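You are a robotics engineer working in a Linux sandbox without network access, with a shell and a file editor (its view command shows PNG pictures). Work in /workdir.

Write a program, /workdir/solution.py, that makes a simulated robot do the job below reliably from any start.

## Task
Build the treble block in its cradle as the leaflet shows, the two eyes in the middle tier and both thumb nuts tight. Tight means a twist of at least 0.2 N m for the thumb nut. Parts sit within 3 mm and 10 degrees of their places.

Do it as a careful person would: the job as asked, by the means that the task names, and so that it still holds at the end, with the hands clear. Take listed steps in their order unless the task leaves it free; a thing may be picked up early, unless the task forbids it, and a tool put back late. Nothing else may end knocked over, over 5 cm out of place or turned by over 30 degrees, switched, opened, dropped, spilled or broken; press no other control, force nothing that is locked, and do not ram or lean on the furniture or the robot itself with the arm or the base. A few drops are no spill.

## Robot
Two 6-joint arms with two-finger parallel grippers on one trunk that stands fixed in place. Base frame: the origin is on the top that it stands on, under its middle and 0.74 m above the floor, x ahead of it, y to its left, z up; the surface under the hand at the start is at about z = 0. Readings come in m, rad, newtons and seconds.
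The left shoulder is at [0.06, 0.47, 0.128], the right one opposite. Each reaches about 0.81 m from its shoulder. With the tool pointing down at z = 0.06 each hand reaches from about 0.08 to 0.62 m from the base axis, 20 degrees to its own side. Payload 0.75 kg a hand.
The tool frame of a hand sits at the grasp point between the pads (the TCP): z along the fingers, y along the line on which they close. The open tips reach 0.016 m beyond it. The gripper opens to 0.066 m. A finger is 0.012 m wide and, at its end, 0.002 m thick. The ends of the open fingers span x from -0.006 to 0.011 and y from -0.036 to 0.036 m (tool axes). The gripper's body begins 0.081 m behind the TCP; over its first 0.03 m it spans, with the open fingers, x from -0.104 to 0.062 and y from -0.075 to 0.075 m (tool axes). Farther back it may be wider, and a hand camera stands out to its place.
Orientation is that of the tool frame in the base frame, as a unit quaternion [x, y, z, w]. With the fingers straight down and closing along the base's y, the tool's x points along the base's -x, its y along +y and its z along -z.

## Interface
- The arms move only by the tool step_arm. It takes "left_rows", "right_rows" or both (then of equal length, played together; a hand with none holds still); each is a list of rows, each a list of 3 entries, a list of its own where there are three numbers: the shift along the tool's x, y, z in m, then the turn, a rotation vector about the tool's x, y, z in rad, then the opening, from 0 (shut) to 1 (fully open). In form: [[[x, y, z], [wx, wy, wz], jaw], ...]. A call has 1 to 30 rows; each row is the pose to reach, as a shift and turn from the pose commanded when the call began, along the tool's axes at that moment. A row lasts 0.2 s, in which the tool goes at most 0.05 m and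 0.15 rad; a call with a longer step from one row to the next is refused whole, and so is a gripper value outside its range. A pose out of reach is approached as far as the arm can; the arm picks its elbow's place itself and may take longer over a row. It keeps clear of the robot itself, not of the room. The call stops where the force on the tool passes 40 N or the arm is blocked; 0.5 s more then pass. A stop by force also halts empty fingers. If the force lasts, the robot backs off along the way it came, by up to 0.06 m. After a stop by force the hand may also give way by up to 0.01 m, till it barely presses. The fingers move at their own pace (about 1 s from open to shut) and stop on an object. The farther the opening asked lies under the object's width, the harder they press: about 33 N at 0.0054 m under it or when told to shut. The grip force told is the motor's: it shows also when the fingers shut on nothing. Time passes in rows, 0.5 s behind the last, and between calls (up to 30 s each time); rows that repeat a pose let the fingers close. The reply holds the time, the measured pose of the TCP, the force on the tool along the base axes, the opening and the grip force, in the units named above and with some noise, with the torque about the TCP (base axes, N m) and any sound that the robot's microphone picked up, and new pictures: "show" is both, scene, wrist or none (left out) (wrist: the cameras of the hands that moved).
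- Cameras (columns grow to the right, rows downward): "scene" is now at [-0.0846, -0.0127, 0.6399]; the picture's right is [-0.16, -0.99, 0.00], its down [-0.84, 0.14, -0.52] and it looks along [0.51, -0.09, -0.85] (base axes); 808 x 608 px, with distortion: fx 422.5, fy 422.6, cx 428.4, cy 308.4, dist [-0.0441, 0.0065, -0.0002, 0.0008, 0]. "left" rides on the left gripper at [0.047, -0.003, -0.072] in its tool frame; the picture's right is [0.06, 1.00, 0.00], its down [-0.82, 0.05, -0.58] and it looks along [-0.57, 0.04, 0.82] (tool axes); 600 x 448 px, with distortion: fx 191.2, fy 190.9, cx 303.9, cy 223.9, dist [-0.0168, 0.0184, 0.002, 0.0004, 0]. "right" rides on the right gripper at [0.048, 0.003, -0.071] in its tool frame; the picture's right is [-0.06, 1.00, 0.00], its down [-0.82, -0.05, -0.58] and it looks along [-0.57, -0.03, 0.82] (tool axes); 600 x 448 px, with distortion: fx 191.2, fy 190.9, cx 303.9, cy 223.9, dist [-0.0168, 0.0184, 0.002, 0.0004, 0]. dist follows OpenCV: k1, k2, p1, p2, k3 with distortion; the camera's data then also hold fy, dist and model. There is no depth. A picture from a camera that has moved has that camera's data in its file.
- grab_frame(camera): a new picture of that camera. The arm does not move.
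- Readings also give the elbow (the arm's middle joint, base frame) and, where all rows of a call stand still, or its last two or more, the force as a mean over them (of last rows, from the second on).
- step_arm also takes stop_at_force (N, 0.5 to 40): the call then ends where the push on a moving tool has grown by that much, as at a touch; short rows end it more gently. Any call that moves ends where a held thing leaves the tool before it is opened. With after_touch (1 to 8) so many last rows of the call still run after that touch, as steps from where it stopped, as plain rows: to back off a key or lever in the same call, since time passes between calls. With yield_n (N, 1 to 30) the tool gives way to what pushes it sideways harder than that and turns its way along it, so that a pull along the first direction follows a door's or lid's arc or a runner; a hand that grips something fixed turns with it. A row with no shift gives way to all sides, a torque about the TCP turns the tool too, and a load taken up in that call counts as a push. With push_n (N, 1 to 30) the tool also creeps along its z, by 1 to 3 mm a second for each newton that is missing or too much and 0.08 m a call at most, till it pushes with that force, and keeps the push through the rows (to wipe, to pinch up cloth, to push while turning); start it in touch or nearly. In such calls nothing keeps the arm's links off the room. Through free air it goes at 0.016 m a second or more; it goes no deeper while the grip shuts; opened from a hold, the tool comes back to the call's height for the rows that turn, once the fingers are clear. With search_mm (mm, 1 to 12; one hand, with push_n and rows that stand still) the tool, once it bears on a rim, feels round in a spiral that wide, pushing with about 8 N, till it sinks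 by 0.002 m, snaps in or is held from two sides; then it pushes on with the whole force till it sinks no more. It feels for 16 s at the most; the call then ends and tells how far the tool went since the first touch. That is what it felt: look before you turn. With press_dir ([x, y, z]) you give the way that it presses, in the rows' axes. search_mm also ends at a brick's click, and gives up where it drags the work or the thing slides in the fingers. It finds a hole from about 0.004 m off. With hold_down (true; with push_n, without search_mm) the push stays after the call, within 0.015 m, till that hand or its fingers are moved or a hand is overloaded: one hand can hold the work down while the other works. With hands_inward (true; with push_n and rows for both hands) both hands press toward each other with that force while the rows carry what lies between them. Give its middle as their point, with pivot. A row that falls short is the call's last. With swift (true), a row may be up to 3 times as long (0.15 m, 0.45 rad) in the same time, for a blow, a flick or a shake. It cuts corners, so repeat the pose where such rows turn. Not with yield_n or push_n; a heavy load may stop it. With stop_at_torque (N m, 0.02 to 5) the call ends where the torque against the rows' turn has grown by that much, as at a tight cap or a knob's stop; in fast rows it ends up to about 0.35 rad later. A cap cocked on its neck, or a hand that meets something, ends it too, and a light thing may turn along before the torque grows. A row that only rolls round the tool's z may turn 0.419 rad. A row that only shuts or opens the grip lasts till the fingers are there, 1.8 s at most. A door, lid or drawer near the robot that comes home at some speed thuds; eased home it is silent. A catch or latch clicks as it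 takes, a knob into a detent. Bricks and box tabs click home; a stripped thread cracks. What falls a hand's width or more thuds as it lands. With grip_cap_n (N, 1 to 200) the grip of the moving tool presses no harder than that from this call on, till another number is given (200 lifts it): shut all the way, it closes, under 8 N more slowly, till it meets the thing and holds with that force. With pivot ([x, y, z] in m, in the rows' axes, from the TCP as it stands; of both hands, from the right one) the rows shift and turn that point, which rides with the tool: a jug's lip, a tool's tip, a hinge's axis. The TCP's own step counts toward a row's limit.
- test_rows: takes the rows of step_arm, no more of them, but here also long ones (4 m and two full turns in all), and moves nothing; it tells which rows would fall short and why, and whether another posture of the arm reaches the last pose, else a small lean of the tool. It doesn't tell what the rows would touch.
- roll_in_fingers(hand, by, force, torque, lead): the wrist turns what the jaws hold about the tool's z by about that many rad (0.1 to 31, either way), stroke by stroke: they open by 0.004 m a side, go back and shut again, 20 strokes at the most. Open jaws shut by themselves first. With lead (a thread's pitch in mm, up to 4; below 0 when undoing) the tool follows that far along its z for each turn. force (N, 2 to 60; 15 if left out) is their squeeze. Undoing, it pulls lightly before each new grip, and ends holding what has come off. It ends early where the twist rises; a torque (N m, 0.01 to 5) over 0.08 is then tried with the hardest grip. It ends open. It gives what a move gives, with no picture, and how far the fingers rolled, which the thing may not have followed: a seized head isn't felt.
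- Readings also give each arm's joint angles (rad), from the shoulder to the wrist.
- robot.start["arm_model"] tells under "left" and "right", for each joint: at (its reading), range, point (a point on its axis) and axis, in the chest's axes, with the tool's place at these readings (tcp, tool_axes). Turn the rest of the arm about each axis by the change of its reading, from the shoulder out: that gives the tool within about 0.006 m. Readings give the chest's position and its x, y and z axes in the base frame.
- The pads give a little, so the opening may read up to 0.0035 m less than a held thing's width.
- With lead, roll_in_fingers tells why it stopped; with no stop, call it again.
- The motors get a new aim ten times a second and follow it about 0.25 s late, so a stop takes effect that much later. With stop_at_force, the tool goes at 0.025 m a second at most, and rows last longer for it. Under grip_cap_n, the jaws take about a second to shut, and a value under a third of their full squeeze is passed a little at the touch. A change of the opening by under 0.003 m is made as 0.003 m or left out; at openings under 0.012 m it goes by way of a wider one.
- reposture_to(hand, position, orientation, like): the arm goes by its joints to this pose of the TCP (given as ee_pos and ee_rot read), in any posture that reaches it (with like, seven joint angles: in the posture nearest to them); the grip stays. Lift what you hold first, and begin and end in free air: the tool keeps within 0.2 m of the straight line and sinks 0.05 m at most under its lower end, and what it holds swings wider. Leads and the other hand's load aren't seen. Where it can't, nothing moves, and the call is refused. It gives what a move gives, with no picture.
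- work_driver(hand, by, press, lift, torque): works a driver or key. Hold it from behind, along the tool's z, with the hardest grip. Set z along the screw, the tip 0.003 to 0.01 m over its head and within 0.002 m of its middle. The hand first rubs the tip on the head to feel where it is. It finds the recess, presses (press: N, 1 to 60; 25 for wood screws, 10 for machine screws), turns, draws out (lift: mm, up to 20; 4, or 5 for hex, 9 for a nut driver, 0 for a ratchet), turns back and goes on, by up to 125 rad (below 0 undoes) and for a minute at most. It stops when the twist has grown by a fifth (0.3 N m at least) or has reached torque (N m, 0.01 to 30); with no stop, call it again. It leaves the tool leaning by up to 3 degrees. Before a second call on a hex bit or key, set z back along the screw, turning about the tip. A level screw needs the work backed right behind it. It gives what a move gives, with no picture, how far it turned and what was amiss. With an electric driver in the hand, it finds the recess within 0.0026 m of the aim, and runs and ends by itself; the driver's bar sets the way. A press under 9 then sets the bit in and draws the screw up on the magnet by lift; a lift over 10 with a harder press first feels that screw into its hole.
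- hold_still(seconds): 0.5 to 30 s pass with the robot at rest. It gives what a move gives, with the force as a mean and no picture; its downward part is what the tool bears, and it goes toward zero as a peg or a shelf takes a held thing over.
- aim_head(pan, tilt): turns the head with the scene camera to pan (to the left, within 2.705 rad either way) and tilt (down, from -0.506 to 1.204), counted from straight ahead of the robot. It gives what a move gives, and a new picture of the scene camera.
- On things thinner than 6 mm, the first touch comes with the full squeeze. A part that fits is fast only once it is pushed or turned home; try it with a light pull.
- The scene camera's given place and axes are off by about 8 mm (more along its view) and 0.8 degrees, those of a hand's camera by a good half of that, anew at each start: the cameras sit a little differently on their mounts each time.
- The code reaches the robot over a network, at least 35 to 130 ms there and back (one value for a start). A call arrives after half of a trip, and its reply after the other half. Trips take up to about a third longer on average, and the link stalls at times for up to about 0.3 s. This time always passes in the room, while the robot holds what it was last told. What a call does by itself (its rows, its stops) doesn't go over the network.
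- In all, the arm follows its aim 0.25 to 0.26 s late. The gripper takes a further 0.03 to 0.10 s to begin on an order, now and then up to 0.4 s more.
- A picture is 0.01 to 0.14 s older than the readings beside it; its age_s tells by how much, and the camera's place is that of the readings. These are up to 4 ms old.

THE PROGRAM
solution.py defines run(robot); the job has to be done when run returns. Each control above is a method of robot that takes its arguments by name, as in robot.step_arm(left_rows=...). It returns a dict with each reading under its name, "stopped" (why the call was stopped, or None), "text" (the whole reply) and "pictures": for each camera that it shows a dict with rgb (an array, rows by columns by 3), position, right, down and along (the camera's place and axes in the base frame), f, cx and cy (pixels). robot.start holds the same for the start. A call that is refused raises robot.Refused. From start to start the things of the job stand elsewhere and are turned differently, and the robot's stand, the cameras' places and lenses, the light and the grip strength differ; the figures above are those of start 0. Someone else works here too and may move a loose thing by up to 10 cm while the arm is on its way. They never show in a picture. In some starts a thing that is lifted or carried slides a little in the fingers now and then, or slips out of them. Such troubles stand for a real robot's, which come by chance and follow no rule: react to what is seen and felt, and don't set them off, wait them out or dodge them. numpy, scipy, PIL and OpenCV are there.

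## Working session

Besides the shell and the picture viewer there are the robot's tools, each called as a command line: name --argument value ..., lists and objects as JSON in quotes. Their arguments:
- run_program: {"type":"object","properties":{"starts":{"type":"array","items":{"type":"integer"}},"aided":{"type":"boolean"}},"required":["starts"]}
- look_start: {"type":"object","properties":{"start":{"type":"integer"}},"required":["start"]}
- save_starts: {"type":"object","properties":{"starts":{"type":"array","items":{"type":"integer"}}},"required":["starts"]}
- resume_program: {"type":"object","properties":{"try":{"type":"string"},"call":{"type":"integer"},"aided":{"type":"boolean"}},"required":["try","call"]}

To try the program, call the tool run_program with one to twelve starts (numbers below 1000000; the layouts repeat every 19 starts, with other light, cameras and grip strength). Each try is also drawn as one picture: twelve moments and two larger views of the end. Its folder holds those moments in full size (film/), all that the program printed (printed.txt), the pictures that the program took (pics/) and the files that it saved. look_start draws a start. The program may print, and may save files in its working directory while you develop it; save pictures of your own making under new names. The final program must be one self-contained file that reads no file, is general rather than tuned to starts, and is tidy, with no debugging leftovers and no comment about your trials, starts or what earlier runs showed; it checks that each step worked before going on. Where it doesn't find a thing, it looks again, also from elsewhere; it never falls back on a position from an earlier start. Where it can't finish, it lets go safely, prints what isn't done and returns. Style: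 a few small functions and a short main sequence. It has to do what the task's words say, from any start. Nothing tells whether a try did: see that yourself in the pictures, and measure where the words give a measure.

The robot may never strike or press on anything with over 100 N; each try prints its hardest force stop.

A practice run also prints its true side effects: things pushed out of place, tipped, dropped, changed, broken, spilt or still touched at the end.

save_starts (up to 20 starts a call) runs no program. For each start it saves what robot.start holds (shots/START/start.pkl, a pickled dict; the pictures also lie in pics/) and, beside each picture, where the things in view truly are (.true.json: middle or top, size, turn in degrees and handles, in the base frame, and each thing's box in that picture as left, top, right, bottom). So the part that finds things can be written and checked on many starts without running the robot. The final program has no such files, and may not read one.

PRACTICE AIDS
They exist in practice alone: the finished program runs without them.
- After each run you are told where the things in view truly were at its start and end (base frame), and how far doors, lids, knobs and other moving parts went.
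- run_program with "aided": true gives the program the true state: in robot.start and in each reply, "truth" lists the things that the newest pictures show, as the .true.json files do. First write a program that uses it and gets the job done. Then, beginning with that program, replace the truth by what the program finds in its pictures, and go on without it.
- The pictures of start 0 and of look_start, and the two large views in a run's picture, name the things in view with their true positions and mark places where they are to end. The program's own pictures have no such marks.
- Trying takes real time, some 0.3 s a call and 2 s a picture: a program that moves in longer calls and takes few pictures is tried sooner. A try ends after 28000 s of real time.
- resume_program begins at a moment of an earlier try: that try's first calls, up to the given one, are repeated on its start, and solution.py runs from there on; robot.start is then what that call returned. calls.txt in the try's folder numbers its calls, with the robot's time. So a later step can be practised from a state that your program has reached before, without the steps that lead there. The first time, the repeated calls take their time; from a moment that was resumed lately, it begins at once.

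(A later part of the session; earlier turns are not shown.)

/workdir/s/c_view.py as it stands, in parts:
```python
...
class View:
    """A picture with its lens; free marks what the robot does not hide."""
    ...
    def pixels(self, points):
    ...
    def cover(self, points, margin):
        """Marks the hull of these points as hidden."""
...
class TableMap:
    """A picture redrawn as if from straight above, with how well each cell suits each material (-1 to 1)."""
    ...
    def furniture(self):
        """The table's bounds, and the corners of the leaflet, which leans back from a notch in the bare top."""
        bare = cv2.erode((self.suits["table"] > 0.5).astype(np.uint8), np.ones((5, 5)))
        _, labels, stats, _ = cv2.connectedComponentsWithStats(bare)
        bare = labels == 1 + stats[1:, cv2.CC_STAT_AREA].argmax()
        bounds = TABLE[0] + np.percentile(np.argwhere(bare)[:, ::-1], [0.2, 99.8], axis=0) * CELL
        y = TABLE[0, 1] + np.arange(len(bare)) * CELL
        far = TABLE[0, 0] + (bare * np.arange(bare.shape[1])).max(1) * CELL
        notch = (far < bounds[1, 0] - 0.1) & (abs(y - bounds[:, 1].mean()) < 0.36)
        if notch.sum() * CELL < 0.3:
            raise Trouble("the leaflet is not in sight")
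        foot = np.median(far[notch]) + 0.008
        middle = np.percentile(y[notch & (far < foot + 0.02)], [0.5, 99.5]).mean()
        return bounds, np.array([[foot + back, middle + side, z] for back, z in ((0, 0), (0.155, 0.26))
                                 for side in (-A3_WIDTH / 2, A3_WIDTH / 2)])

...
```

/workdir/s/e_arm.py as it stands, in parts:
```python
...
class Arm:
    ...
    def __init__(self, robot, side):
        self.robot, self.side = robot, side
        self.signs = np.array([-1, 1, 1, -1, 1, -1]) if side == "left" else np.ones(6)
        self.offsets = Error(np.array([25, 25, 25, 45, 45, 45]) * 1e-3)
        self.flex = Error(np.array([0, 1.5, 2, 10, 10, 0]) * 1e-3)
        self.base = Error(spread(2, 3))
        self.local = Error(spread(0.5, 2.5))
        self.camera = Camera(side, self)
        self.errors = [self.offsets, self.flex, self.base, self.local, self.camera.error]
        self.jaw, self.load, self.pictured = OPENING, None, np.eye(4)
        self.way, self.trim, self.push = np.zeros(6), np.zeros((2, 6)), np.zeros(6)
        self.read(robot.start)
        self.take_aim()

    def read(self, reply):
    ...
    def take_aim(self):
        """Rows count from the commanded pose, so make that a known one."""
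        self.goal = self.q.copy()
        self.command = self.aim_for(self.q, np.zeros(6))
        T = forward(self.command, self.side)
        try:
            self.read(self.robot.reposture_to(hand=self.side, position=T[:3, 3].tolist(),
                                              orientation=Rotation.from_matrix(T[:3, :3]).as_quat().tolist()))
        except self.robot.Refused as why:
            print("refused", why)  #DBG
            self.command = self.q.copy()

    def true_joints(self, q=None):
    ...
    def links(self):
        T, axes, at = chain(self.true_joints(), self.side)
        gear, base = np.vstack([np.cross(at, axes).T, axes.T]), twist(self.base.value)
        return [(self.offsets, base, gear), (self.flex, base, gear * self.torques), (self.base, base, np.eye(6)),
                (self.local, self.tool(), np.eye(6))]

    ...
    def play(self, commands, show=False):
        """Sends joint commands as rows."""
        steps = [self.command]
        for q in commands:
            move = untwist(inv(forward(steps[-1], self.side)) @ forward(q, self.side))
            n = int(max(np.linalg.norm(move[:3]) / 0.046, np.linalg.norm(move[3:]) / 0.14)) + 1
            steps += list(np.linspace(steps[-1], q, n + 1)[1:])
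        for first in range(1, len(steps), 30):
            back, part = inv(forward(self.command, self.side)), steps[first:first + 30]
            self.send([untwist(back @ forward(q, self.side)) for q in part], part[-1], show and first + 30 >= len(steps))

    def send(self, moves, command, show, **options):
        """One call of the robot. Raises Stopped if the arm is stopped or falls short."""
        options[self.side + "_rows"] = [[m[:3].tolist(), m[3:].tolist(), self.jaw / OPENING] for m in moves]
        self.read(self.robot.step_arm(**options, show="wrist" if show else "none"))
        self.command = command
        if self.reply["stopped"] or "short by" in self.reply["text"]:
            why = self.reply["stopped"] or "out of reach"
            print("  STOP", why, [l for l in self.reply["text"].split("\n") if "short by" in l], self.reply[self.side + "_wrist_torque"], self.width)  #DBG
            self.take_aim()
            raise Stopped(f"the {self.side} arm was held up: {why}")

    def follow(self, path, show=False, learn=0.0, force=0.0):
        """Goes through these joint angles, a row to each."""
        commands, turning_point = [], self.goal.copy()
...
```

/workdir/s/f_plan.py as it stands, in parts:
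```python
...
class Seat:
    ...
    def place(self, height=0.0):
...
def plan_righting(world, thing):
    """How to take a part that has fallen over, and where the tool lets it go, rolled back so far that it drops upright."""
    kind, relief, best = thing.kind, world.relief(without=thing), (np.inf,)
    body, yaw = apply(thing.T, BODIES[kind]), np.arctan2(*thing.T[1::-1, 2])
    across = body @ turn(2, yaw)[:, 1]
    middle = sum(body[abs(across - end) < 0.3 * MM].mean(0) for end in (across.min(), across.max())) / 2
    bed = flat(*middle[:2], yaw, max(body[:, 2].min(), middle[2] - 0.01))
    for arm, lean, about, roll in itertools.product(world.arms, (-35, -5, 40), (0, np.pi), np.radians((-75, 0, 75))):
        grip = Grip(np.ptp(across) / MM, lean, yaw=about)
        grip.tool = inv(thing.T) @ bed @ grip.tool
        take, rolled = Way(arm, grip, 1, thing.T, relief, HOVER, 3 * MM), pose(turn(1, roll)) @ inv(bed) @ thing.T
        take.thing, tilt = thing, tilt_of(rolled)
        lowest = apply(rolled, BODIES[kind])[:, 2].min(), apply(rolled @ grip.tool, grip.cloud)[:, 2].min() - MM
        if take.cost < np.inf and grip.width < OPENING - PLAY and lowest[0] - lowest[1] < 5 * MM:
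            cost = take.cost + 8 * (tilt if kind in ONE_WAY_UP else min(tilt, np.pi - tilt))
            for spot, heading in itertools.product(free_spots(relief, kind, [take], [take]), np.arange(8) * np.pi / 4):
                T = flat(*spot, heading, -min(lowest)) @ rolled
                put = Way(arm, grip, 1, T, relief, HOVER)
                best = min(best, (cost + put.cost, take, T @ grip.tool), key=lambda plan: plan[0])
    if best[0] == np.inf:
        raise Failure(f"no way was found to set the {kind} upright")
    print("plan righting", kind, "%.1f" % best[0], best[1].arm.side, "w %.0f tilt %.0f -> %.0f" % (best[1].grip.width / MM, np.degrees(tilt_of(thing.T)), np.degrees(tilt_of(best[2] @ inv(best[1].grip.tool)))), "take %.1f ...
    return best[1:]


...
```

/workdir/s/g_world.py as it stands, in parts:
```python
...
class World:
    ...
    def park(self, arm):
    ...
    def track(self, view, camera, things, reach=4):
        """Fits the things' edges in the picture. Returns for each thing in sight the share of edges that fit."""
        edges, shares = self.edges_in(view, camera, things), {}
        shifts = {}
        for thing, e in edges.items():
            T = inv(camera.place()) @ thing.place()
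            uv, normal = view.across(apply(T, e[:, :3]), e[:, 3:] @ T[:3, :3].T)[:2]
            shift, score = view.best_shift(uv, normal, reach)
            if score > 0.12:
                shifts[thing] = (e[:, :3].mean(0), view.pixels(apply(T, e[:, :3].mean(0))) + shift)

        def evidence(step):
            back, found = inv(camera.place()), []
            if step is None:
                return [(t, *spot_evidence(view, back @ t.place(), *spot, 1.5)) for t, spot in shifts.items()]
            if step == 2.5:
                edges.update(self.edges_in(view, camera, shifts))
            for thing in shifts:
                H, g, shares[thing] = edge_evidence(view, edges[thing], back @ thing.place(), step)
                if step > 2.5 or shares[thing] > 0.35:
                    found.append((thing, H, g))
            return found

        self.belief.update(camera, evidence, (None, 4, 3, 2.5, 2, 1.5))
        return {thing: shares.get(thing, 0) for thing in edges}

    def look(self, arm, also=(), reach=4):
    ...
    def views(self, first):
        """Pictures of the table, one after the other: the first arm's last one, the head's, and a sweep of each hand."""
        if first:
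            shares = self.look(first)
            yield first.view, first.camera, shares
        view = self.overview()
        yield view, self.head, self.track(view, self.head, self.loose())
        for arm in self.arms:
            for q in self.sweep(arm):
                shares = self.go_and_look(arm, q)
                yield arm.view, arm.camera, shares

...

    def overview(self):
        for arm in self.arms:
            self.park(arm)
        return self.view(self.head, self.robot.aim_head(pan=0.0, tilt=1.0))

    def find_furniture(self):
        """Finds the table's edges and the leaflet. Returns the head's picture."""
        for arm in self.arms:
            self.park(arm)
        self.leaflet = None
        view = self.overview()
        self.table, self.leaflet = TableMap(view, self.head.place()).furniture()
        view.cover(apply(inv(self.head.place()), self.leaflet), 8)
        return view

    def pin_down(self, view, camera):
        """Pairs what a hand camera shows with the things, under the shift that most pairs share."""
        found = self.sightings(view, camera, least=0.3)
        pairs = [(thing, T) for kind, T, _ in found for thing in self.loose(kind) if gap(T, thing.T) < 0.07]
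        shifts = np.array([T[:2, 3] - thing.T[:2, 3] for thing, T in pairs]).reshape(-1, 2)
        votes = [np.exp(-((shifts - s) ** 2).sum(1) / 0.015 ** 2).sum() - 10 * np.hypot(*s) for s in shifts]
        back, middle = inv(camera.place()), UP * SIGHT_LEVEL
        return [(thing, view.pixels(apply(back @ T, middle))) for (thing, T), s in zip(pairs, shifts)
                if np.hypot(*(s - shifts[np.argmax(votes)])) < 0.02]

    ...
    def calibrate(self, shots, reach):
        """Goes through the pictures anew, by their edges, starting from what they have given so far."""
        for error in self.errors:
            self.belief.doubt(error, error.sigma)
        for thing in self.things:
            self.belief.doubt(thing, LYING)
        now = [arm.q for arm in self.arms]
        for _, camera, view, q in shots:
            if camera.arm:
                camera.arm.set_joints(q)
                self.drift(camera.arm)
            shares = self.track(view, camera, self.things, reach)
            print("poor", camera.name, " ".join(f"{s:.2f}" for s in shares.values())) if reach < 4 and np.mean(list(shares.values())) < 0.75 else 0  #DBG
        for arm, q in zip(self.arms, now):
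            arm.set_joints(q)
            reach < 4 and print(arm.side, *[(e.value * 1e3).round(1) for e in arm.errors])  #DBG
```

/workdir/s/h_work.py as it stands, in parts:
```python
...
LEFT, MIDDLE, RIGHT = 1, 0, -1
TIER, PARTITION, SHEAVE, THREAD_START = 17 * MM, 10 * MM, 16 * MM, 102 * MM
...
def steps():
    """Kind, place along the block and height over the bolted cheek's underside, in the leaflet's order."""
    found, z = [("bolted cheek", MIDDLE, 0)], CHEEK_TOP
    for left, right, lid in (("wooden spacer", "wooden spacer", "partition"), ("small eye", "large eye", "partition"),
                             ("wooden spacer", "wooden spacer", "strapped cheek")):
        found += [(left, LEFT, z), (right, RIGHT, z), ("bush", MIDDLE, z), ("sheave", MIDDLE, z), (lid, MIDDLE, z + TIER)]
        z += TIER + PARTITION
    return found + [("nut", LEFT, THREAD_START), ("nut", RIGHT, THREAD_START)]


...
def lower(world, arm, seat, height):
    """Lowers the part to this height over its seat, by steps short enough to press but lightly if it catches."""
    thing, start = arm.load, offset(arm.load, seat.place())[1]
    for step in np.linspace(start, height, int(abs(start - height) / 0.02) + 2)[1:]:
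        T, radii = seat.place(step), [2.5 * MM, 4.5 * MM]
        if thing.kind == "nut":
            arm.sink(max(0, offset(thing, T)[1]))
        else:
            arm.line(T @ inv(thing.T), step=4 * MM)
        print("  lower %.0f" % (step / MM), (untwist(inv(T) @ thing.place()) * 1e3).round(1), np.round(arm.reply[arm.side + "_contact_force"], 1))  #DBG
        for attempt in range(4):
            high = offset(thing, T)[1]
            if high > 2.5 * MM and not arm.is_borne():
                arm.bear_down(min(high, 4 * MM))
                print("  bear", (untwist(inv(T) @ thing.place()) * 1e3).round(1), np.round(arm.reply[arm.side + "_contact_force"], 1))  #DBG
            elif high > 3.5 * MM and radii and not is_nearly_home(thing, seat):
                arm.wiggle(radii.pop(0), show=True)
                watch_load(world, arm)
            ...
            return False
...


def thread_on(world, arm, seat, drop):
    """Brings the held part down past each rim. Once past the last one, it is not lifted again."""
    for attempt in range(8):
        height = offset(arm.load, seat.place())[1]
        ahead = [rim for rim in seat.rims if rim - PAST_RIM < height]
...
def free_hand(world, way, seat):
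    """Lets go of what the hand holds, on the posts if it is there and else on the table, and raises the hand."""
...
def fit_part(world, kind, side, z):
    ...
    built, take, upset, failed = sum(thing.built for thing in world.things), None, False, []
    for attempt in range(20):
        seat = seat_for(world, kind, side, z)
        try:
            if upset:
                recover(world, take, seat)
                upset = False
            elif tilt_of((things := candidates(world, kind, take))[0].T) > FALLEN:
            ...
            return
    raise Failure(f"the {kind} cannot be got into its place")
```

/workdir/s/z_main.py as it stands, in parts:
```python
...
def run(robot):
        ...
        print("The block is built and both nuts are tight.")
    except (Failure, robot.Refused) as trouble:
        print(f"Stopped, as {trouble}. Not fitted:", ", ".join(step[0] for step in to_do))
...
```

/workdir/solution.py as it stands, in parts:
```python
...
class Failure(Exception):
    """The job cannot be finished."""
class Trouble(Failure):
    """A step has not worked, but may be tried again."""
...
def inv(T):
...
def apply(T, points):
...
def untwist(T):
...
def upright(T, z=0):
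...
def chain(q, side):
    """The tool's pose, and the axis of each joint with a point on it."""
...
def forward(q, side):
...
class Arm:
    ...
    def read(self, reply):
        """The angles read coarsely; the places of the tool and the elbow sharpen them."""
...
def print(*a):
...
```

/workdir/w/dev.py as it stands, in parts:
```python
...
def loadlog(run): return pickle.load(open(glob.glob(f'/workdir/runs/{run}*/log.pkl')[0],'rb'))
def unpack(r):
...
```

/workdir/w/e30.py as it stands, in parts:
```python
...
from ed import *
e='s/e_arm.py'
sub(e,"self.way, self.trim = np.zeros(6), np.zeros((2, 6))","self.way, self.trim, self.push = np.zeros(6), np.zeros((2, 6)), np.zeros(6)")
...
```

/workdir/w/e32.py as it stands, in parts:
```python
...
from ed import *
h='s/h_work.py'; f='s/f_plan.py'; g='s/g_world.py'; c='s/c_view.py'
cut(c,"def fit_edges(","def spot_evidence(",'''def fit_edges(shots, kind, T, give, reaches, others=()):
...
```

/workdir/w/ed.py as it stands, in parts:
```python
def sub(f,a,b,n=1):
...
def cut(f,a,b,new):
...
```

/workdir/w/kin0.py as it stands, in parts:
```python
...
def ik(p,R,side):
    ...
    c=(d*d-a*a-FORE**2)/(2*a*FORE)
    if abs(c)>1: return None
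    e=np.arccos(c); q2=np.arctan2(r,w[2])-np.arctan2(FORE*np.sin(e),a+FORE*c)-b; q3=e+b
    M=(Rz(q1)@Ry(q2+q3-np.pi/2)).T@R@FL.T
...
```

```bash
cd /workdir && cat w/t20.py; cat w/stats.py | head -40; ls shots | tr '\n' ' '
```

```text
from dev import *
import io,contextlib
SC=pickle.load(open('w/scenecams.pkl','rb'))
class A:
    def __init__(s,side): s.side=side; s.offsets=Error(np.ones(6))
def layout(k):
    s=pickle.load(open(f'shots/{k}/start.pkl','rb')); v=View(s['pictures']['scene']); cam=SC[k][0]
    tr=json.load(open(f'shots/{k}/pics/000_scene.true.json')); tr=truth(tr if isinstance(tr,list) else tr['things'])
    F=TableMap(v,cam).things(STOCK)
    tr+=[f[:2] for f in F if f[0]=='cradle'][:1]
    tr+=[f[:2] for f in F if f[0]=='nut' and min(gap(f[1],t[1]) for t in tr)>.02 and f[1][0,3]<.6 and abs(f[1][1,3])<.55][:2]
    return tr
import os
if not os.path.exists('w/layouts.pkl'):
    L={k:layout(k) for k in range(19)}
    for run,d,cam in pickle.load(open('w/over.pkl','rb'))[:12]:
        k=int(run[-2:])-19; view=View.__new__(View); view.__dict__=d
        B,l=TableMap(view,cam).furniture(); view.cover(apply(inv(cam),l),3)
        S=[(kk,*fit_on_table(view,cam,kk,T)) for kk,T,sc in TableMap(view,cam,B).things(STOCK)]
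        S=[s for s in S if s[2]>.37]
        lg=loadlog(run); T={}
        for n,kw,rep,_ in lg:
            for t in rep.get('truth',[]) or []: T[(t['name'],round(t['centre'][0],2),round(t['centre'][1],2))]=t
        tr=[t for t in truth(list(T.values())) if t[0]!='nut']
        sh=np.median([min((P[:3,3]-s[1][:3,3] for kk,P in tr),key=np.linalg.norm) for s in S],0)
        ex=[(s[0],shifted(s[1],sh)) for s in S if s[0] in('cradle','nut')]
        L[k]=tr+[e for e in ex if e[0]=='cradle' or min(gap(e[1],t[1]) for t in tr)>.02]
    pickle.dump(L,open('w/layouts.pkl','wb'))
L=pickle.load(open('w/layouts.pkl','rb'))
for k in map(int,sys.argv[1:]):
    w=World.__new__(World); w.arms=[A(s) for s in SIDES]; w.things=[Thing(*t) for t in L[k]]
    if not w.loose('cradle'): print(k,'no cradle'); continue
    c=w.one('cradle'); c.built=True; x,y=c.T[:2,3]; w.table=np.array([[0,y-.62],[x+.38,y+.62]]); w.leaflet=np.array([[x+.2+b,y+s,z] for b,z in((0,0),(.155,.26)) for s in(-.21,.21)])
    out=[]; t0=time.time()
    for kind,side,z in steps():
        if not w.loose(kind): out.append(kind[:5]+':none'); continue
        seat=seat_for(w,kind,side,z)
        for n in range(4):
            try:
                with contextlib.redirect_stdout(io.StringIO()) as f: take,put,to=plan_move(w,[take.thing] if n else w.loose(kind),seat,[])
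            except Failure as e:
                out.append(kind[:5]+':FAIL'); t=w.loose(kind)[0]; t.T=seat.place(); t.built=True; break
            p=f.getvalue().split(); i=p.index('w')
            out.append(f"{kind[:5]}{'' if to is seat else '*'}:{take.arm.side[0]}{p[i-3]}/w{p[i+1]}/{p[i+3]}"+(f'/d{p[i+5]}' if p[i+5]!='0' else ''))
            take.thing.T=to.place()
            if to is seat: take.thing.built=True; break
    print(k,c.T[:2,3],'%.0fs'%(time.time()-t0),' '.join(out),flush=True)
import glob,re,collections,sys
S=collections.defaultdict(list)
for d in sorted(glob.glob('runs/03[5-9]*')+glob.glob('runs/04*')):
    try: lines=open(d+'/detail.txt').read().split('\n')
    except: continue
    cur=None
    for l in lines:
        m=re.search(r'\] plan (.+?) ([\d.]+) (left|right) (direct|stopover) w (\d+) lean (-?\d+)',l)
        if m:
            cur=dict(run=d[-3:],kind=m[1],how=m[4],w=int(m[5]),lean=int(m[6]),ev=[]); S[(m[1],m[4],int(m[5]))].append(cur)
        elif cur:
            if 'wiggle' in l: cur['ev'].append('W')
            if 'slid?' in l:
                v=list(map(float,l[l.rindex('[')+1:l.rindex(']')].split())); cur['ev'].append('S' if max(map(abs,v[3:]))>40 else 's')
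            if 'Trying again' in l and 'not where' not in l and 'been moved' not in l: cur['ev'].append('T')
for k,v in sorted(S.items()):
    print(k,len(v),' '.join(f"{c['run']}/{c['lean']}:{''.join(c['ev'])}" for c in v if c['ev']))
0 1 10 11 12 13 14 15 16 17 18 2 3 4 5 6 7 8 9 
```

```bash
cd /workdir && (OMP_NUM_THREADS=1 python3 w/t20.py 0 1 2 3 4 5 6 7 8 9 > /tmp/a.txt 2>&1 & OMP_NUM_THREADS=1 python3 w/t20.py 10 11 12 13 14 15 16 17 18 > /tmp/b.txt 2>&1; wait); cat /tmp/a.txt /tmp/b.txt | cut -c1-620; python3 w/stats.py | cut -c1-250
```

```text
0 [ 0.39  -0.069] 5s bolte:r2.8/w12/25 woode:l3.3/w28/-35 woode*:l5.7/w28/-5 woode:r3.2/w28/-35 bush:r2.7/w19/-35 sheav:r0.7/w52/5 parti:r0.9/w58/5 small*:l5.4/w53/15 small:r1.9/w53/-25 large*:l10.2/w54/-5 large:r4.2/w54/-5 bush:r0.7/w19/5 sheav:r0.6/w52/-5 parti*:l17.5/w56/35 parti:r0.8/w58/5 woode:l3.4/w28/-35 woode*:l3.3/w28/-5 woode:r0.6/w28/-5 bush:r0.8/w19/5 sheav:r2.7/w52/-35 strap:r0.8/w58/5 nut:r16.4/w25/-0 nut:r0.5/w25/-0
1 [0.391 0.13 ] 8s bolte:l0.5/w12/-5 woode:l3.0/w28/-35 woode:l2.8/w28/-35 bush:l3.1/w19/-5/d6 sheav:l0.7/w52/-5 parti:l1.6/w58/-15 small:l1.3/w53/-15 large:l4.3/w54/-5 bush*:r3.1/w19/-5 bush:l0.5/w19/-5 sheav:l2.0/w52/-25 parti*:r3.2/w58/-5 parti:l0.6/w58/-5 woode:l0.7/w28/-5 woode:l0.8/w28/5 bush*:r3.7/w19/-15 bush:l0.6/w19/-5 sheav*:r4.5/w52/-25 sheav:l0.6/w52/-5 strap:l0.6/w58/-5 nut*:r3.0/w25/-0 nut:l0.5/w25/-0 nut*:r4.7/w25/-25 nut:l0.6/w25/-0
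2 [0.39 0.03] 3s bolte:l1.1/w12/-15 woode:l2.8/w28/-35 woode:l3.1/w28/-35 bush:l3.2/w19/-35 sheav:l2.7/w52/5 parti:r2.2/w58/-25 small:l1.2/w53/-5 large:l9.5/w54/15/d1 bush:r1.7/w19/-25 sheav:r1.7/w52/-25 parti:r2.4/w58/-25 woode:l0.8/w28/5 woode:l3.2/w28/-35 bush:r2.3/w19/-25 sheav:r2.2/w52/-25 strap:l1.4/w58/-15 nut*:r3.2/w25/-0 nut:l0.7/w25/-0 nut:r16.0/w25/-0
3 [ 0.39  -0.021] 4s bolte:l1.9/w12/-25 woode:l2.9/w28/-35 woode:r4.0/w28/-35 bush:r2.8/w19/-35 sheav:r4.2/w52/-15/d8 parti:r1.8/w58/-15 small:l1.0/w53/-15 large:l7.6/w54/-35/d2 bush:r1.1/w19/-15 sheav:r1.0/w52/-15 parti:l8.6/w58/25 woode*:l4.8/w28/-25 woode:l1.2/w28/-15 woode:l6.8/w54/-35 bush:r1.2/w19/-15 sheav:r1.1/w52/-15 strap:l2.3/w58/-25 nut*:r19.2/w25/-0 nut:l16.7/w25/-0 nut:r1.3/w25/-0
4 [0.34  0.079] 4s bolte:l0.5/w12/-5 woode:l2.9/w28/-35 woode:l2.8/w28/-35 bush:l2.8/w19/-35 sheav:l0.5/w52/-5 parti:l0.5/w58/-5 small:l1.0/w53/-15 large:l5.2/w54/5 bush:l1.1/w19/5 sheav:r2.9/w52/-25 parti:r2.7/w58/-35 woode:l0.6/w28/-5 woode:l1.1/w28/-15 bush:r3.0/w19/-25 sheav:r3.1/w52/-25 strap:l0.5/w58/-5 nut*:r3.0/w25/-0 nut:l0.5/w25/-0 nut*:r3.6/w25/-0 nut:l1.1/w25/-0
5 [ 0.389 -0.021] 4s bolte:l2.1/w12/-25 woode:l2.9/w28/-35 woode:r3.3/w28/-35 bush:l3.0/w19/-35 sheav:r4.2/w52/-15/d8 parti:r1.0/w58/-15 small:l1.1/w53/-15 large*:l10.5/w54/-5 large:r4.4/w54/-5 bush:r1.2/w19/-15 sheav:r1.0/w52/-15 parti:r1.2/w58/-15 woode:l1.2/w28/-15 woode*:l3.2/w28/-5 woode:r0.8/w28/5 bush:r1.2/w19/-15 sheav:r1.2/w52/-15 strap:l12.6/w56/35 nut*:r19.3/w25/-0 nut:l16.8/w25/-0 nut:r1.4/w25/-0
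6 [ 0.388 -0.069] 3s bolte:l3.1/w12/-35 woode:l3.2/w28/-35 woode*:l5.7/w28/-5 woode:r3.1/w28/-35 bush:r2.7/w19/-35 sheav:r0.6/w52/-5 parti:r0.8/w58/-5 small:l3.0/w53/-35 large:r4.2/w54/-5 bush:r0.7/w19/-5 sheav:r0.7/w52/5 parti:r0.8/w58/5 woode:l3.2/w28/-35 woode*:l3.1/w28/-5 woode:r0.6/w28/-5 bush:r0.7/w19/5 sheav:l3.3/w52/-35 strap:l3.1/w58/-35 nut:r16.6/w25/-0 nut:r0.6/w25/-0
7 [ 0.391 -0.022] 3s bolte:l2.7/w12/-25 woode:l2.8/w28/-35 woode:r4.7/w54/5/d1 bush:r2.8/w19/-35 sheav:r4.2/w52/-15/d8 parti:r1.0/w58/-15 small:l1.0/w53/-15 large*:l10.3/w54/-5 large:r4.4/w54/5 bush:r1.0/w19/-15 sheav:r1.2/w52/-15 parti:r1.5/w58/15 woode:l1.6/w28/-15 woode:l6.9/w54/-35 bush:r1.0/w19/-15 sheav:r1.3/w52/-15 strap:l1.9/w58/-25 nut:l16.5/w25/-0 nut:r1.5/w25/-0
8 [0.392 0.031] 3s bolte:l1.1/w12/-15 woode:l4.6/w54/-15 woode:l4.5/w28/-35 bush:l3.1/w19/-35 sheav*:r5.3/w52/-5 sheav:l2.8/w52/5 parti:l1.1/w58/-15 small:l1.2/w53/-15 large:l5.1/w54/-25 bush:r2.2/w19/-25 sheav:r1.8/w52/-25 parti:r2.5/w58/-25 woode:l1.7/w28/15 woode:l5.3/w54/-25 bush:r2.1/w19/-25 sheav:r1.8/w52/-25 strap:l1.2/w58/-15 nut*:r3.3/w25/-0 nut:l0.7/w25/-0 nut:r15.3/w25/-0
9 [ 0.341 -0.019] 3s bolte:l1.3/w12/-15 woode:l2.7/w28/-35 woode:r4.6/w54/5/d1 bush:r2.7/w19/-35 sheav:r0.7/w52/5 parti:r1.0/w58/-5 small:l1.3/w53/5 large:l5.8/w54/-25 bush:r0.8/w19/5 sheav:r0.8/w52/-5 parti:r1.1/w58/-5 woode:l1.0/w28/5 woode*:l8.8/w54/-35 woode:r0.6/w28/-5 bush:r1.3/w19/-15 sheav:r0.9/w52/-5 strap:l1.8/w58/15 nut*:r4.4/w25/-0 nut:l1.9/w25/-0 nut:r0.6/w25/-0
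10 [0.337 0.079] 6s bolte:l0.5/w12/-5 woode:l2.8/w28/-35 woode:r3.0/w28/-35 bush*:r5.4/w19/-5 bush:l3.0/w19/-5/d6 sheav*:r3.0/w52/-5 sheav:l0.6/w52/-5 parti:l1.7/w58/-15 small:l0.8/w53/-15 large:l4.4/w54/-5 bush:r2.9/w19/-25 sheav:l1.5/w52/15 parti:r3.2/w58/-35 woode:l0.6/w28/-5 woode*:l4.3/w28/-25 woode:l0.8/w28/5 bush:r3.0/w19/25 sheav:r2.7/w52/-25 strap:l0.5/w58/-5 nut*:r3.0/w25/-0 nut:l0.5/w25/-0 nut*:r3.6/w25/-0 nut:l1.0/w25/-0
11 [ 0.338 -0.017] 4s bolte:l1.9/w12/-15 woode:l2.8/w28/-35 woode:r3.3/w28/-35 bush:r2.7/w19/-35 sheav:r0.7/w52/5 parti:r1.1/w58/-5 small:l0.9/w53/-15 large:l5.8/w54/-25 bush:r0.7/w19/5 sheav:r1.0/w52/5 parti:r1.1/w58/-5 woode:l0.7/w28/-5 woode*:l3.3/w28/-5 woode:r0.6/w28/-5 bush:r0.9/w19/-5 sheav:l1.2/w52/-15 strap:l2.5/w58/25 nut*:r4.0/w25/-0 nut:l1.4/w25/-0 nut:r0.6/w25/-0
12 [0.289 0.03 ] 2s bolte:l0.4/w12/-5 woode:l2.8/w28/-35 woode:r4.0/w28/-5 bush:r2.8/w19/-35 sheav:r2.7/w52/5 parti:l0.8/w58/-5 small:l1.6/w53/-25 large:l4.4/w54/5 bush:l0.7/w19/-5 sheav:r1.3/w52/-15 parti:r1.3/w58/-15 woode:l0.5/w28/-5 woode:l2.8/w28/-15 bush:r1.2/w19/-15 sheav:r1.3/w52/-15 strap:l0.7/w58/-5 nut:l0.5/w25/-0 nut:r0.5/w25/-0
13 [ 0.389 -0.07 ] 4s bolte:l3.2/w12/-35 woode:r3.2/w28/-35 woode:r3.2/w28/-35 bush:r1.9/w19/-25 sheav:r0.7/w52/-5 parti:r0.8/w58/5 small:l2.9/w53/-35 large*:l10.1/w54/-5 large:r4.1/w54/-5 bush:r0.6/w19/-5 sheav:r0.8/w52/5 parti:r0.8/w58/5 woode*:l4.4/w28/-5 woode:r1.8/w28/-25 woode*:l3.5/w28/5 woode:r0.7/w28/-5 bush:r0.8/w19/-5 sheav:l3.4/w52/-35 strap:l3.1/w58/-35 nut:r16.6/w25/-0 nut:r0.5/w25/-0
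14 [ 0.389 -0.12 ] 6s bolte:r1.5/w12/15 woode:r3.3/w28/-35 woode:r5.7/w28/-15/d7 bush:r2.8/w19/-35 sheav:r0.7/w52/5 parti:r0.5/w58/-5 small*:l3.8/w53/-5 small:r1.3/w53/-15 large*:l10.3/w54/-5 large:r4.1/w54/-5 bush:r0.5/w19/-5 sheav:r0.5/w52/-5 parti:r0.7/w58/-5 woode*:l3.2/w28/-5 woode:r0.8/w28/5 woode*:l4.0/w28/-15 woode:r0.5/w28/-5 bush:r2.7/w19/-35 sheav:r0.6/w52/-5 strap*:l8.3/w58/-35 strap:r0.7/w58/-5 nut:r0.7/w25/-0 nut:r0.6/w25/-0
15 [0.389 0.03 ] 4s bolte:l1.5/w12/15 woode:l2.8/w28/-35 woode:l3.3/w28/-35 bush:r3.6/w19/-35 sheav:l2.7/w52/5 parti:r2.1/w58/-25 small:l1.2/w53/-5 large*:l12.6/w54/-25 large:r5.1/w54/-15 bush:r1.7/w19/-25 sheav:r1.7/w52/-25 parti:r2.3/w58/-25 woode:l0.7/w28/-5 woode*:l4.5/w28/5 woode:r1.8/w28/-25 bush:l2.5/w19/-15 sheav:r2.1/w52/-25 strap:l7.6/w58/35 nut*:r3.2/w25/-0 nut:l0.7/w25/-0 nut:r15.8/w25/-0
16 [ 0.389 -0.07 ] 5s bolte*:l3.1/w12/-5 bolte:r0.6/w12/-5 woode:l3.2/w28/-35 woode:r4.6/w54/5/d1 bush:r1.9/w19/-25 sheav:r0.7/w52/-5 parti:r0.8/w58/5 small:l3.0/w53/-35 large*:l10.2/w54/-5 large:r4.1/w54/-5 bush:r1.0/w19/-5 sheav:r0.7/w52/-5 parti:r1.1/w58/-5 woode:l4.2/w28/-35 woode*:l12.5/w54/-25 woode:r0.6/w28/-5 bush:r2.0/w19/-25 sheav:r0.8/w52/-5 strap:r0.8/w58/5 nut:r19.7/w25/-0 nut*:r3.6/w25/-15 nut:r0.5/w25/-0
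17 [ 0.34  -0.069] 3s bolte:l2.0/w12/-25 woode:l2.9/w28/-35 woode:r3.0/w28/-35 bush:r2.8/w19/-35 sheav:r0.5/w52/-5 parti:r0.5/w58/-5 small:r3.3/w53/25 large:l7.5/w54/-35/d2 bush:r0.6/w19/-5 sheav:r0.5/w52/-5 parti:r0.8/w58/5 woode:r1.4/w28/-15 woode*:l5.3/w28/5 woode:r0.5/w28/-5 bush:r1.2/w19/-15 sheav:r0.5/w52/-5 strap:l2.8/w58/-25 nut:r3.0/w25/-0 nut*:r5.0/w25/-35 nut:r0.5/w25/-0
18 [ 0.389 -0.07 ] 4s bolte*:l3.9/w12/-15 bolte:r0.6/w12/-5 woode:r3.2/w28/-35 woode*:l5.7/w28/-5 woode:r3.1/w28/-35 bush:r1.9/w19/-25 sheav:r0.6/w52/-5 parti:r0.8/w58/5 small:l2.8/w53/-35 large*:l10.1/w54/-5 large:r4.1/w54/-5 bush:r0.6/w19/-5 sheav:r0.7/w52/-5 parti:r7.2/w58/-35 woode:l3.6/w28/-35 woode*:l3.4/w28/5 woode:r0.5/w28/-5 bush:r0.7/w19/-5 sheav:r0.7/w52/-5 strap:l3.6/w58/-35 nut:r16.6/w25/-0 nut:none
('bolted cheek', 'direct', 12) 20 132/-35:sT 132/-35:sT 144/-15:W
('bolted cheek', 'stopover', 12) 2 
('bush', 'direct', 19) 53 133/5:s 133/5:s 130/-25:sT 130/-15:S 135/-25:s 137/-35:T 151/-35:s 139/5:s 140/-15:S
('bush', 'stopover', 19) 3 115/-5:s 115/-15:S 143/-5:Ss
('large eye', 'direct', 54) 17 129/-25:W 115/-5:W 137/5:W 141/-25:W
('large eye', 'stopover', 54) 10 
('nut', 'direct', 25) 33 119/0:sWSW 129/0:W 130/0:T 137/0:WW 140/0:sW 141/0:S 141/0:sWW 142/0:sWsW 144/0:ssWsW
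('nut', 'stopover', 25) 16 143/0:SS
('partition', 'direct', 58) 35 119/-15:W 119/-15:ssW 141/-15:s 141/-25:ST
('partition', 'stopover', 56) 1 
('partition', 'stopover', 58) 1 
('sheave', 'direct', 52) 52 119/-15:s 119/-15:ss 133/-5:S 133/-35:S 115/-5:s 130/5:s 130/-5:s 149/-5:s 140/-15:s 141/-25:S 143/-15:Ss
('sheave', 'stopover', 52) 3 
('small eye', 'direct', 53) 18 140/-15:W 141/-15:W
('small eye', 'stopover', 53) 4 
('strapped cheek', 'direct', 58) 16 129/35:W 135/-15:s 149/5:s 140/-25:sW 141/-15:s 142/15:W
('strapped cheek', 'stopover', 58) 1 
('wooden spacer', 'direct', 28) 52 119/-35:W 119/5:s 129/-35:W 133/-35:W 135/-35:W 137/-35:W 137/-15:sW 139/-35:W 141/15:sW 142/5:W 143/-35:S 144/-35:W 144/-5:W
('wooden spacer', 'direct', 54) 18 119/-15:SWW 129/-25:SW 133/5:SWSW 141/-15:SWSW 143/-5:SSWSWsT 144/-15:SSW
('wooden spacer', 'stopover', 28) 14 
('wooden spacer', 'stopover', 54) 3 
```

```bash
cd /workdir && cp -r s /tmp/s_bak9 && ./mk final && wc solution.py && grep -n "DBG\|debug\|print\|open(\|pickle\|truth" solution.py; awk 'length>120{print FILENAME": "FNR": "length}' solution.py; python3 -m pyflakes solution.py 2>&1 | head; grep -n '#' solution.py | grep -v -- '-----'; python3 - <<'E'
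import ast,re
s=open('solution.py').read(); t=ast.parse(s)
names=[n.name for n in ast.walk(t) if isinstance(n,(ast.FunctionDef,ast.ClassDef))]
for n in t.body:
    if isinstance(n,ast.Assign):
        for x in ast.walk(n.targets[0]):
            if isinstance(x,ast.Name): names.append(x.id)
print([n for n in names if len(re.findall(r'\b'+n+r'\b',s))<2])
# unused locals
for f in ast.walk(t):
    if isinstance(f,ast.FunctionDef):
        st={n.id for n in ast.walk(f) if isinstance(n,ast.Name) and isinstance(n.ctx,ast.Store)}|{a.arg for a in f.args.args}
        ld={n.id for n in ast.walk(f) if isinstance(n,ast.Name) and isinstance(n.ctx,ast.Load)}
        u=st-ld-{'_','self'}
        if u: print(f.name,u)
print(sorted(((f.end_lineno-f.lineno+1,f.name) for f in ast.walk(t) if isinstance(f,ast.FunctionDef)),reverse=True)[:12])
E
```

```text
 1894 12088 94181 solution.py
1865:            print("Trying again, as", trouble)
1881:            print(trouble)
1891:        print("The block is built and both nuts are tight.")
1893:        print(f"Stopped, as {trouble}. Not fitted:", ", ".join(step[0] for step in to_do))
solution.py: 781: 121
solution.py: 1071: 123
solution.py: 1308: 121
solution.py: 1499: 122
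python3.13: No module named pyflakes
277:               "small eye": 1, "large eye": 1, "bush": 24, "sheave": 24, "nut": 24}  # times in a full turn
279:          (-81, -19, 24, 24))  # sections: z, x from, x to, thickness
372:        score *= 1 - 0.25 * (shifts ** 2).sum(1) / reach ** 2  # a ring also half fits a wall's thickness aside
433:# Mean and spread of log red/green, log blue/green and log brightness, each counted from the table's.
578:        self.suits["brass"] = np.maximum(self.suits["brass"], 0.6 * self.suits["oak"])  # so it looks in bright light
579:        self.suits["mirror"] = np.minimum(self.suits["mirror"], 0)  # shadows look the same
906:SNUG, EASY, WIDE = 3, 9, 41  # by how many mm things are widened in the relief
959:FALLEN, STOPOVER = 0.8, 2.0  # the tilt from which a part counts as fallen over; the cost of laying one down
979:    corners = [Grip(53.6, lean, -9, yaw, cost=3.5) for lean in leans for yaw in ends]  # tips easily in the fingers
1020:            stretch = max(0, 1 - high[2]) / 0.12  # near full stretch the shoulder's friction spoils a descent
1125:FAIR_FIT, GOOD_FIT = 0.75, 1.0  # the share of edges that fit, plus half the score of the colours
1126:# Turn toward the middle, radius, height, lean, side lean and roll of the tool for each calibration picture.
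1464:        shots.sort(key=lambda shot: -shot[0])  # a picture with little in it misleads while little is known
1491:PAST_RIM = 6.5 * MM  # a part that is caught on a rim does not seem to sink as far as this
1509:    if kind == "nut":  # at the end of its reach the hand has to lean a little
[]
lower {'attempt'}
thread_on {'attempt'}
fit_part {'attempt'}
links {'T'}
calibrate {'shares'}
[(28, 'make_shapes'), (26, 'grasp'), (25, 'track'), (25, 'plan_move'), (23, 'move'), (23, 'fit_part'), (22, 'survey'), (22, 'plan_righting'), (22, '__init__'), (21, 'things'), (21, 'screw_on'), (20, 'view')]
```

```bash
cd /workdir && python3 - <<'E'
import sys; sys.path.insert(0,'w')
from ed import *
f='s/e_arm.py'
cut(f,'''        self.read(self.robot.step_arm(**options''','''            self.take_aim()
            raise Stopped''','''        try:
            self.read(self.robot.step_arm(**options, show="wrist" if show else "none"))
            why = self.reply["stopped"] or ("short by" in self.reply["text"] and "out of reach")
        except self.robot.Refused as refusal:
            why = refusal
        self.command = command
        if why:
            print("  STOP", why, [l for l in self.reply["text"].split("\\n") if "short by" in l], self.reply[self.side + "_wrist_torque"], self.width)  #DBG
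''')
sub(f,'''        except self.robot.Refused as why:
            print("refused", why)  #DBG
''','''        except self.robot.Refused:
            print("refused")  #DBG
''')
sub(f,'''        T, axes, at = chain(self.true_joints(), self.side)
        gear''','''        _, axes, at = chain(self.true_joints(), self.side)
        gear''')
sub(f,'''            self.send([untwist(back @ forward(q, self.side)) for q in part], part[-1], show and first + 30 >= len(steps))
''','''            moves = [untwist(back @ forward(q, self.side)) for q in part]
            self.send(moves, part[-1], show and first + 30 >= len(steps))
''')
f='s/f_plan.py'
sub(f,'''"""How to take a part that has fallen over, and where the tool lets it go, rolled back so far that it drops upright."""''','''"""How to take a part that has fallen over, and where to let it go, rolled so far that it drops upright."""''')
f='s/g_world.py'
sub(f,'''"""Pictures of the table, one after the other: the first arm's last one, the head's, and a sweep of each hand."""''','''"""Pictures of the table in turn: the first arm's last one, the head's, and a sweep of each hand."""''')
sub(f,'''            shares = self.track(view, camera, self.things, reach)
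            print("poor"''','''            self.track(view, camera, self.things, reach)
            shares = self.last_shares  #DBG
            print("poor"''')
sub(f,'''        return {thing: shares.get(thing, 0) for thing in edges}
''','''        self.last_shares = {thing: shares.get(thing, 0) for thing in edges}  #DBG
        return {thing: shares.get(thing, 0) for thing in edges}
''')
sub(f,'''    def overview(self):
        for arm in self.arms:
            self.park(arm)
        return self.view(self.head, self.robot.aim_head(pan=0.0, tilt=1.0))
''','''    def overview(self, pan=0.0):
        for arm in self.arms:
            self.park(arm)
        return self.view(self.head, self.robot.aim_head(pan=pan, tilt=1.0))
''')
cut(f,'''        self.leaflet = None
        view = self.overview()''','''    def pin_down''','''        self.leaflet = None
        for view in map(self.overview, (0.0, 0.2, -0.2)):
            if found := TableMap(view, self.head.place()).furniture():
                self.table, self.leaflet = found
                view.cover(apply(inv(self.head.place()), self.leaflet), 8)
                return view
        raise Failure("the leaflet is not in sight")

''')
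sub('s/c_view.py','''            raise Trouble("the leaflet is not in sight")
''','''            return None
''')
f='s/h_work.py'
sub(f,'''        for attempt in range(4):
            high''','''        for _ in range(4):
            high''')
sub(f,'''    for attempt in range(8):
        height''','''    for _ in range(8):
        height''')
sub(f,'''    for left, right, lid in (("wooden spacer", "wooden spacer", "partition"), ("small eye", "large eye", "partition"),
                             ("wooden spacer", "wooden spacer", "strapped cheek")):
        found += [(left, LEFT, z), (right, RIGHT, z), ("bush", MIDDLE, z), ("sheave", MIDDLE, z), (lid, MIDDLE, z + TIER)]
''','''    for left, right, lid in (("wooden spacer", "wooden spacer", "partition"), ("small eye", "large eye", "partition"),
                             ("wooden spacer", "wooden spacer", "strapped cheek")):
        found += [(left, LEFT, z), (right, RIGHT, z), ("bush", MIDDLE, z), ("sheave", MIDDLE, z)]
        found.append((lid, MIDDLE, z + TIER))
''')
sub(f,'''    for attempt in range(20):
        seat''','''    for _ in range(20):
        seat''')
sub(f,'''    raise Failure(f"the {kind} cannot be got into its place")''','''    if upset:
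        free_hand(world, take, seat)
    raise Failure(f"the {kind} cannot be got into its place")''')
sub('s/z_main.py','except (Failure, robot.Refused) as trouble','except Failure as trouble')
E
./mk final && awk 'length>120{print FILENAME": "FNR": "length}' solution.py; grep -n "def find_furniture" -A14 solution.py; grep -n "def send" -A14 solution.py; python3 w/t53.py 040_start144 | cut -c1-150
python3 - <<'E'
import cv2,numpy as np
ims=[cv2.imread(f'/workdir/shots/{k}/pics/000_scene.png') for k in (0,3,7,12,13,17)]
print([i.shape for i in ims])
cv2.imwrite('/workdir/w/a.png',np.vstack([np.hstack([i[:260,80:760] for i in ims[k:k+2]]) for k in (0,2,4)]))
E
```

```text
1427:    def find_furniture(self):
1428-        """Finds the table's edges and the leaflet. Returns the head's picture."""
1429-        for arm in self.arms:
1430-            self.park(arm)
1431-        self.leaflet = None
1432-        for view in map(self.overview, (0.0, 0.2, -0.2)):
1433-            if found := TableMap(view, self.head.place()).furniture():
1434-                self.table, self.leaflet = found
1435-                view.cover(apply(inv(self.head.place()), self.leaflet), 8)
1436-                return view
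1437-        raise Failure("the leaflet is not in sight")
1438-
1439-    def pin_down(self, view, camera):
1440-        """Pairs what a hand camera shows with the things, under the shift that most pairs share."""
1441-        found = self.sightings(view, camera, least=0.3)
784:    def send(self, moves, command, show, **options):
785-        """One call of the robot. Raises Stopped if the arm is stopped or falls short."""
786-        options[self.side + "_rows"] = [[m[:3].tolist(), m[3:].tolist(), self.jaw / OPENING] for m in moves]
787-        try:
788-            self.read(self.robot.step_arm(**options, show="wrist" if show else "none"))
789-            why = self.reply["stopped"] or ("short by" in self.reply["text"] and "out of reach")
790-        except self.robot.Refused as refusal:
791-            why = refusal
792-        self.command = command
793-        if why:
794-            self.take_aim()
795-            raise Stopped(f"the {self.side} arm was held up: {why}")
796-
797-    def follow(self, path, show=False, learn=0.0, force=0.0):
798-        """Goes through these joint angles, a row to each."""
table [ 0.002 -0.643  0.765  0.621] [ 0.563 -0.227  0.563  0.192] []
left [  4.    3.  -13.6 -20.3   7.7  -6.9] [ 0.  -0.2  0.3 -1.  -1.6  0. ] [ 2.6  2.3 -0.7  1.2  2.  -2.4] [ 0.2 -0.   0.   0.1  0.7 -1.4] [-2.8  7.1 
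right [  0.4   8.8  -2.9 -23.8   5.2 -78.2] [ 0.  -0.5  0.9  2.2  3.7  0. ] [ 1.9 -0.8  1.4 -3.5 -3.9  1.9] [-0.2 -0.  -0.1  0.4 -0.9 -1. ] [-0.4 -0.9
[(608, 808, 3), (608, 808, 3), (608, 808, 3), (608, 808, 3), (608, 808, 3), (608, 808, 3)]
```

View /workdir/w/a.png

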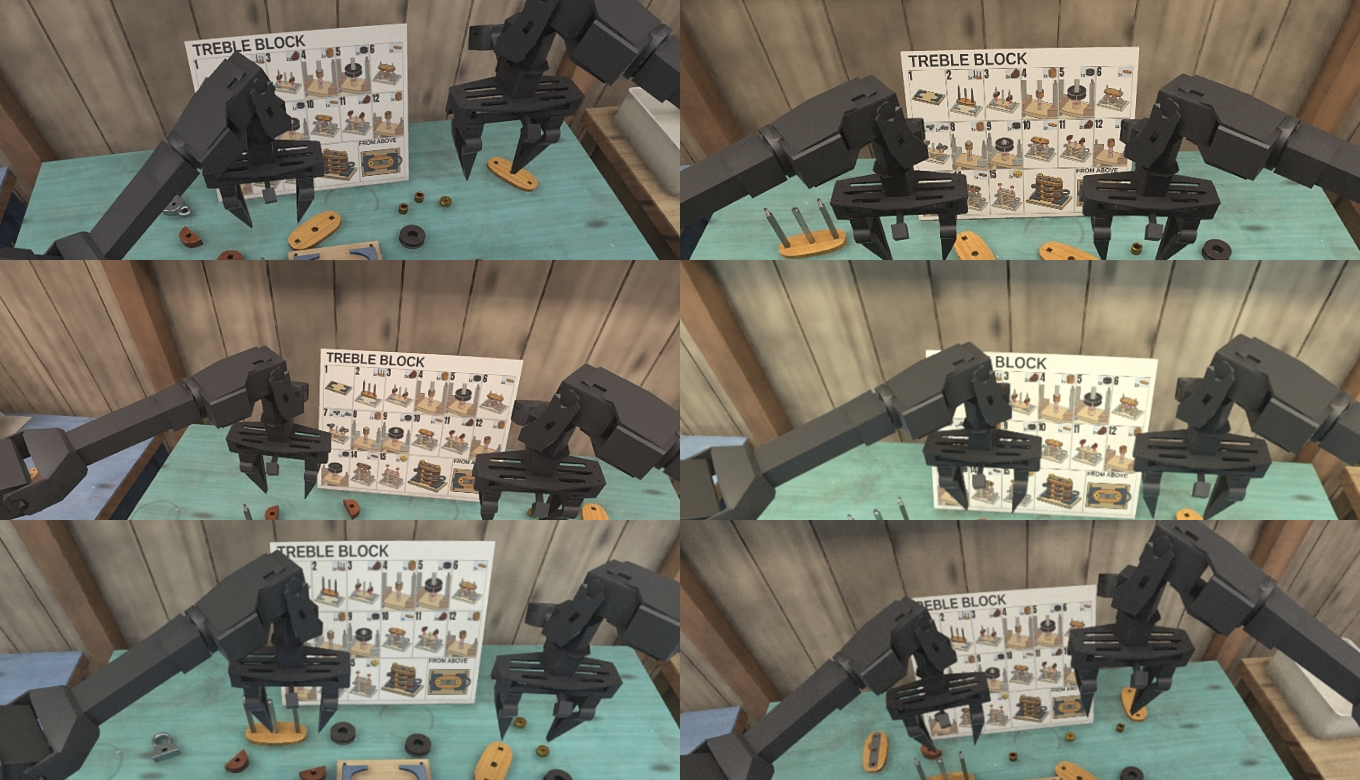

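```bash
cd /workdir && python3 - <<'E'
import sys; sys.path.insert(0,'w')
from dev import *
ims=[]
for run in ['037_start115','037_start128','037_start130','037_start132','039_start135','039_start137','039_start149','039_start151','040_start139','040_start140','040_start141','040_start142','040_start143','040_start144','035_start119','036_start129','036_start133','041_start41']:
    lg=loadlog(run); r=[unpack(x[2]) for x in lg if x[0]=='aim_head'][0]; v=View(r['pictures']['scene'])
    b,l=TableMap(v,v.told).furniture()
    uv=v.pixels(apply(inv(v.told),l)).astype(np.float32)
    M=cv2.getPerspectiveTransform(uv,np.float32([[1260,890],[0,890],[1260,0],[0,0]]))
    im=cv2.warpPerspective(v.rgb[...,::-1].astype(np.uint8),M,(1300,920),flags=cv2.INTER_CUBIC)
    ims.append(im[600:900,760:1300])
cv2.imwrite('w/a.png',cv2.resize(np.vstack([np.hstack(ims[k:k+3]) for k in range(0,18,3)]),None,fx=.7,fy=.7,interpolation=cv2.INTER_AREA))
E
```

```text
(no output)
```

View /workdir/w/a.png

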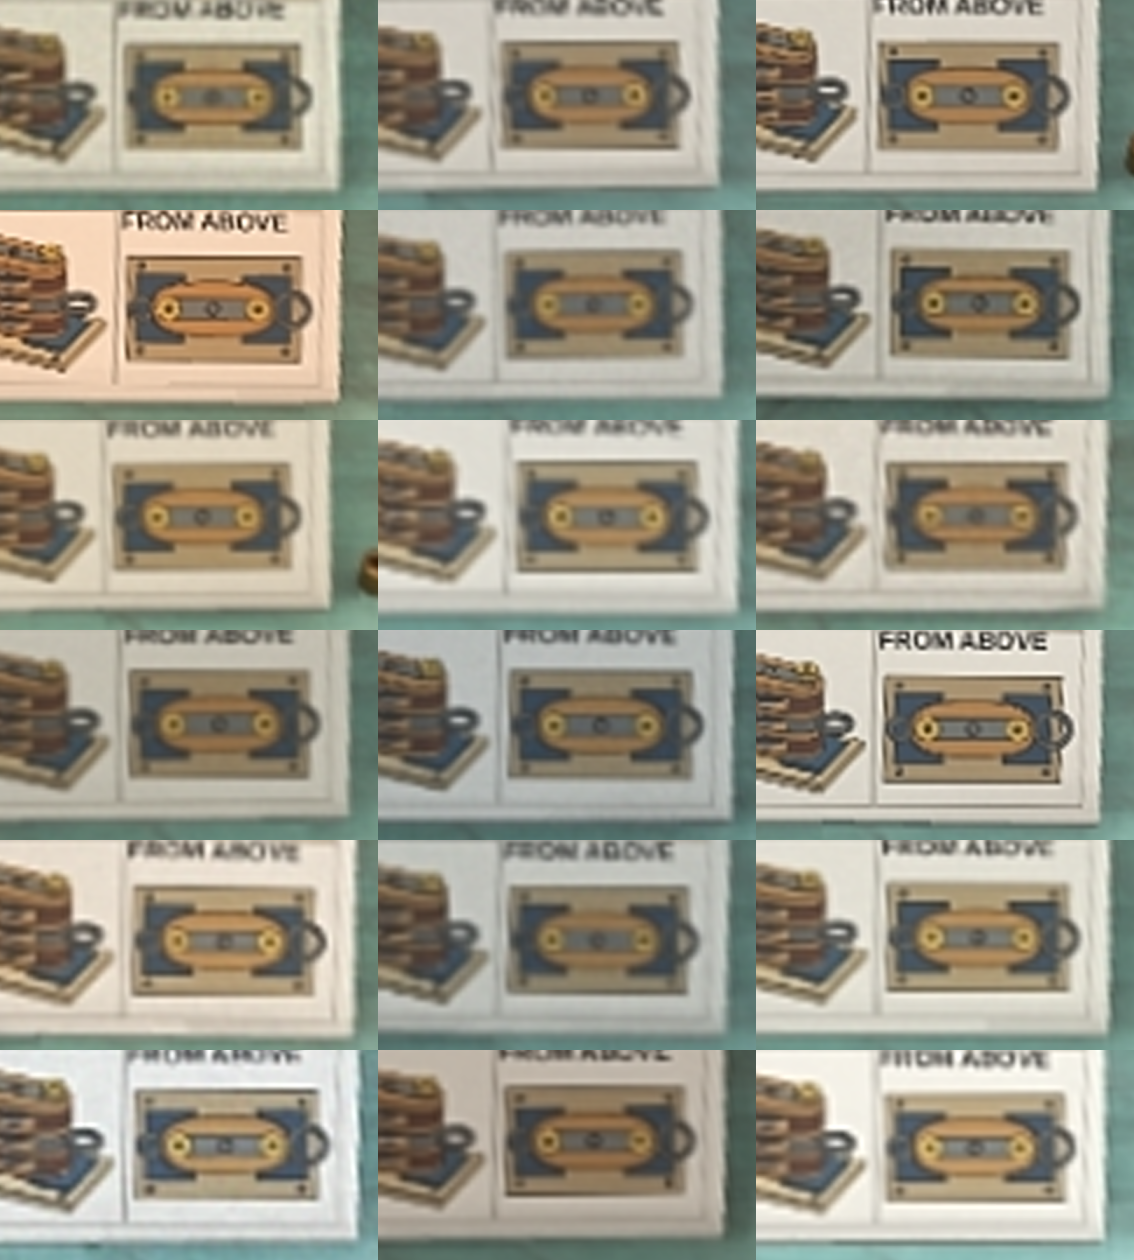

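```bash
cd /workdir && ./mk final && cp solution.py /tmp/final_v1.py && rm -rf /tmp/s_bak9 && cp -r s /tmp/s_bak9 && md5sum solution.py
```

```text
9ac5508265a4298b3d6b662928ea8b70  solution.py
```

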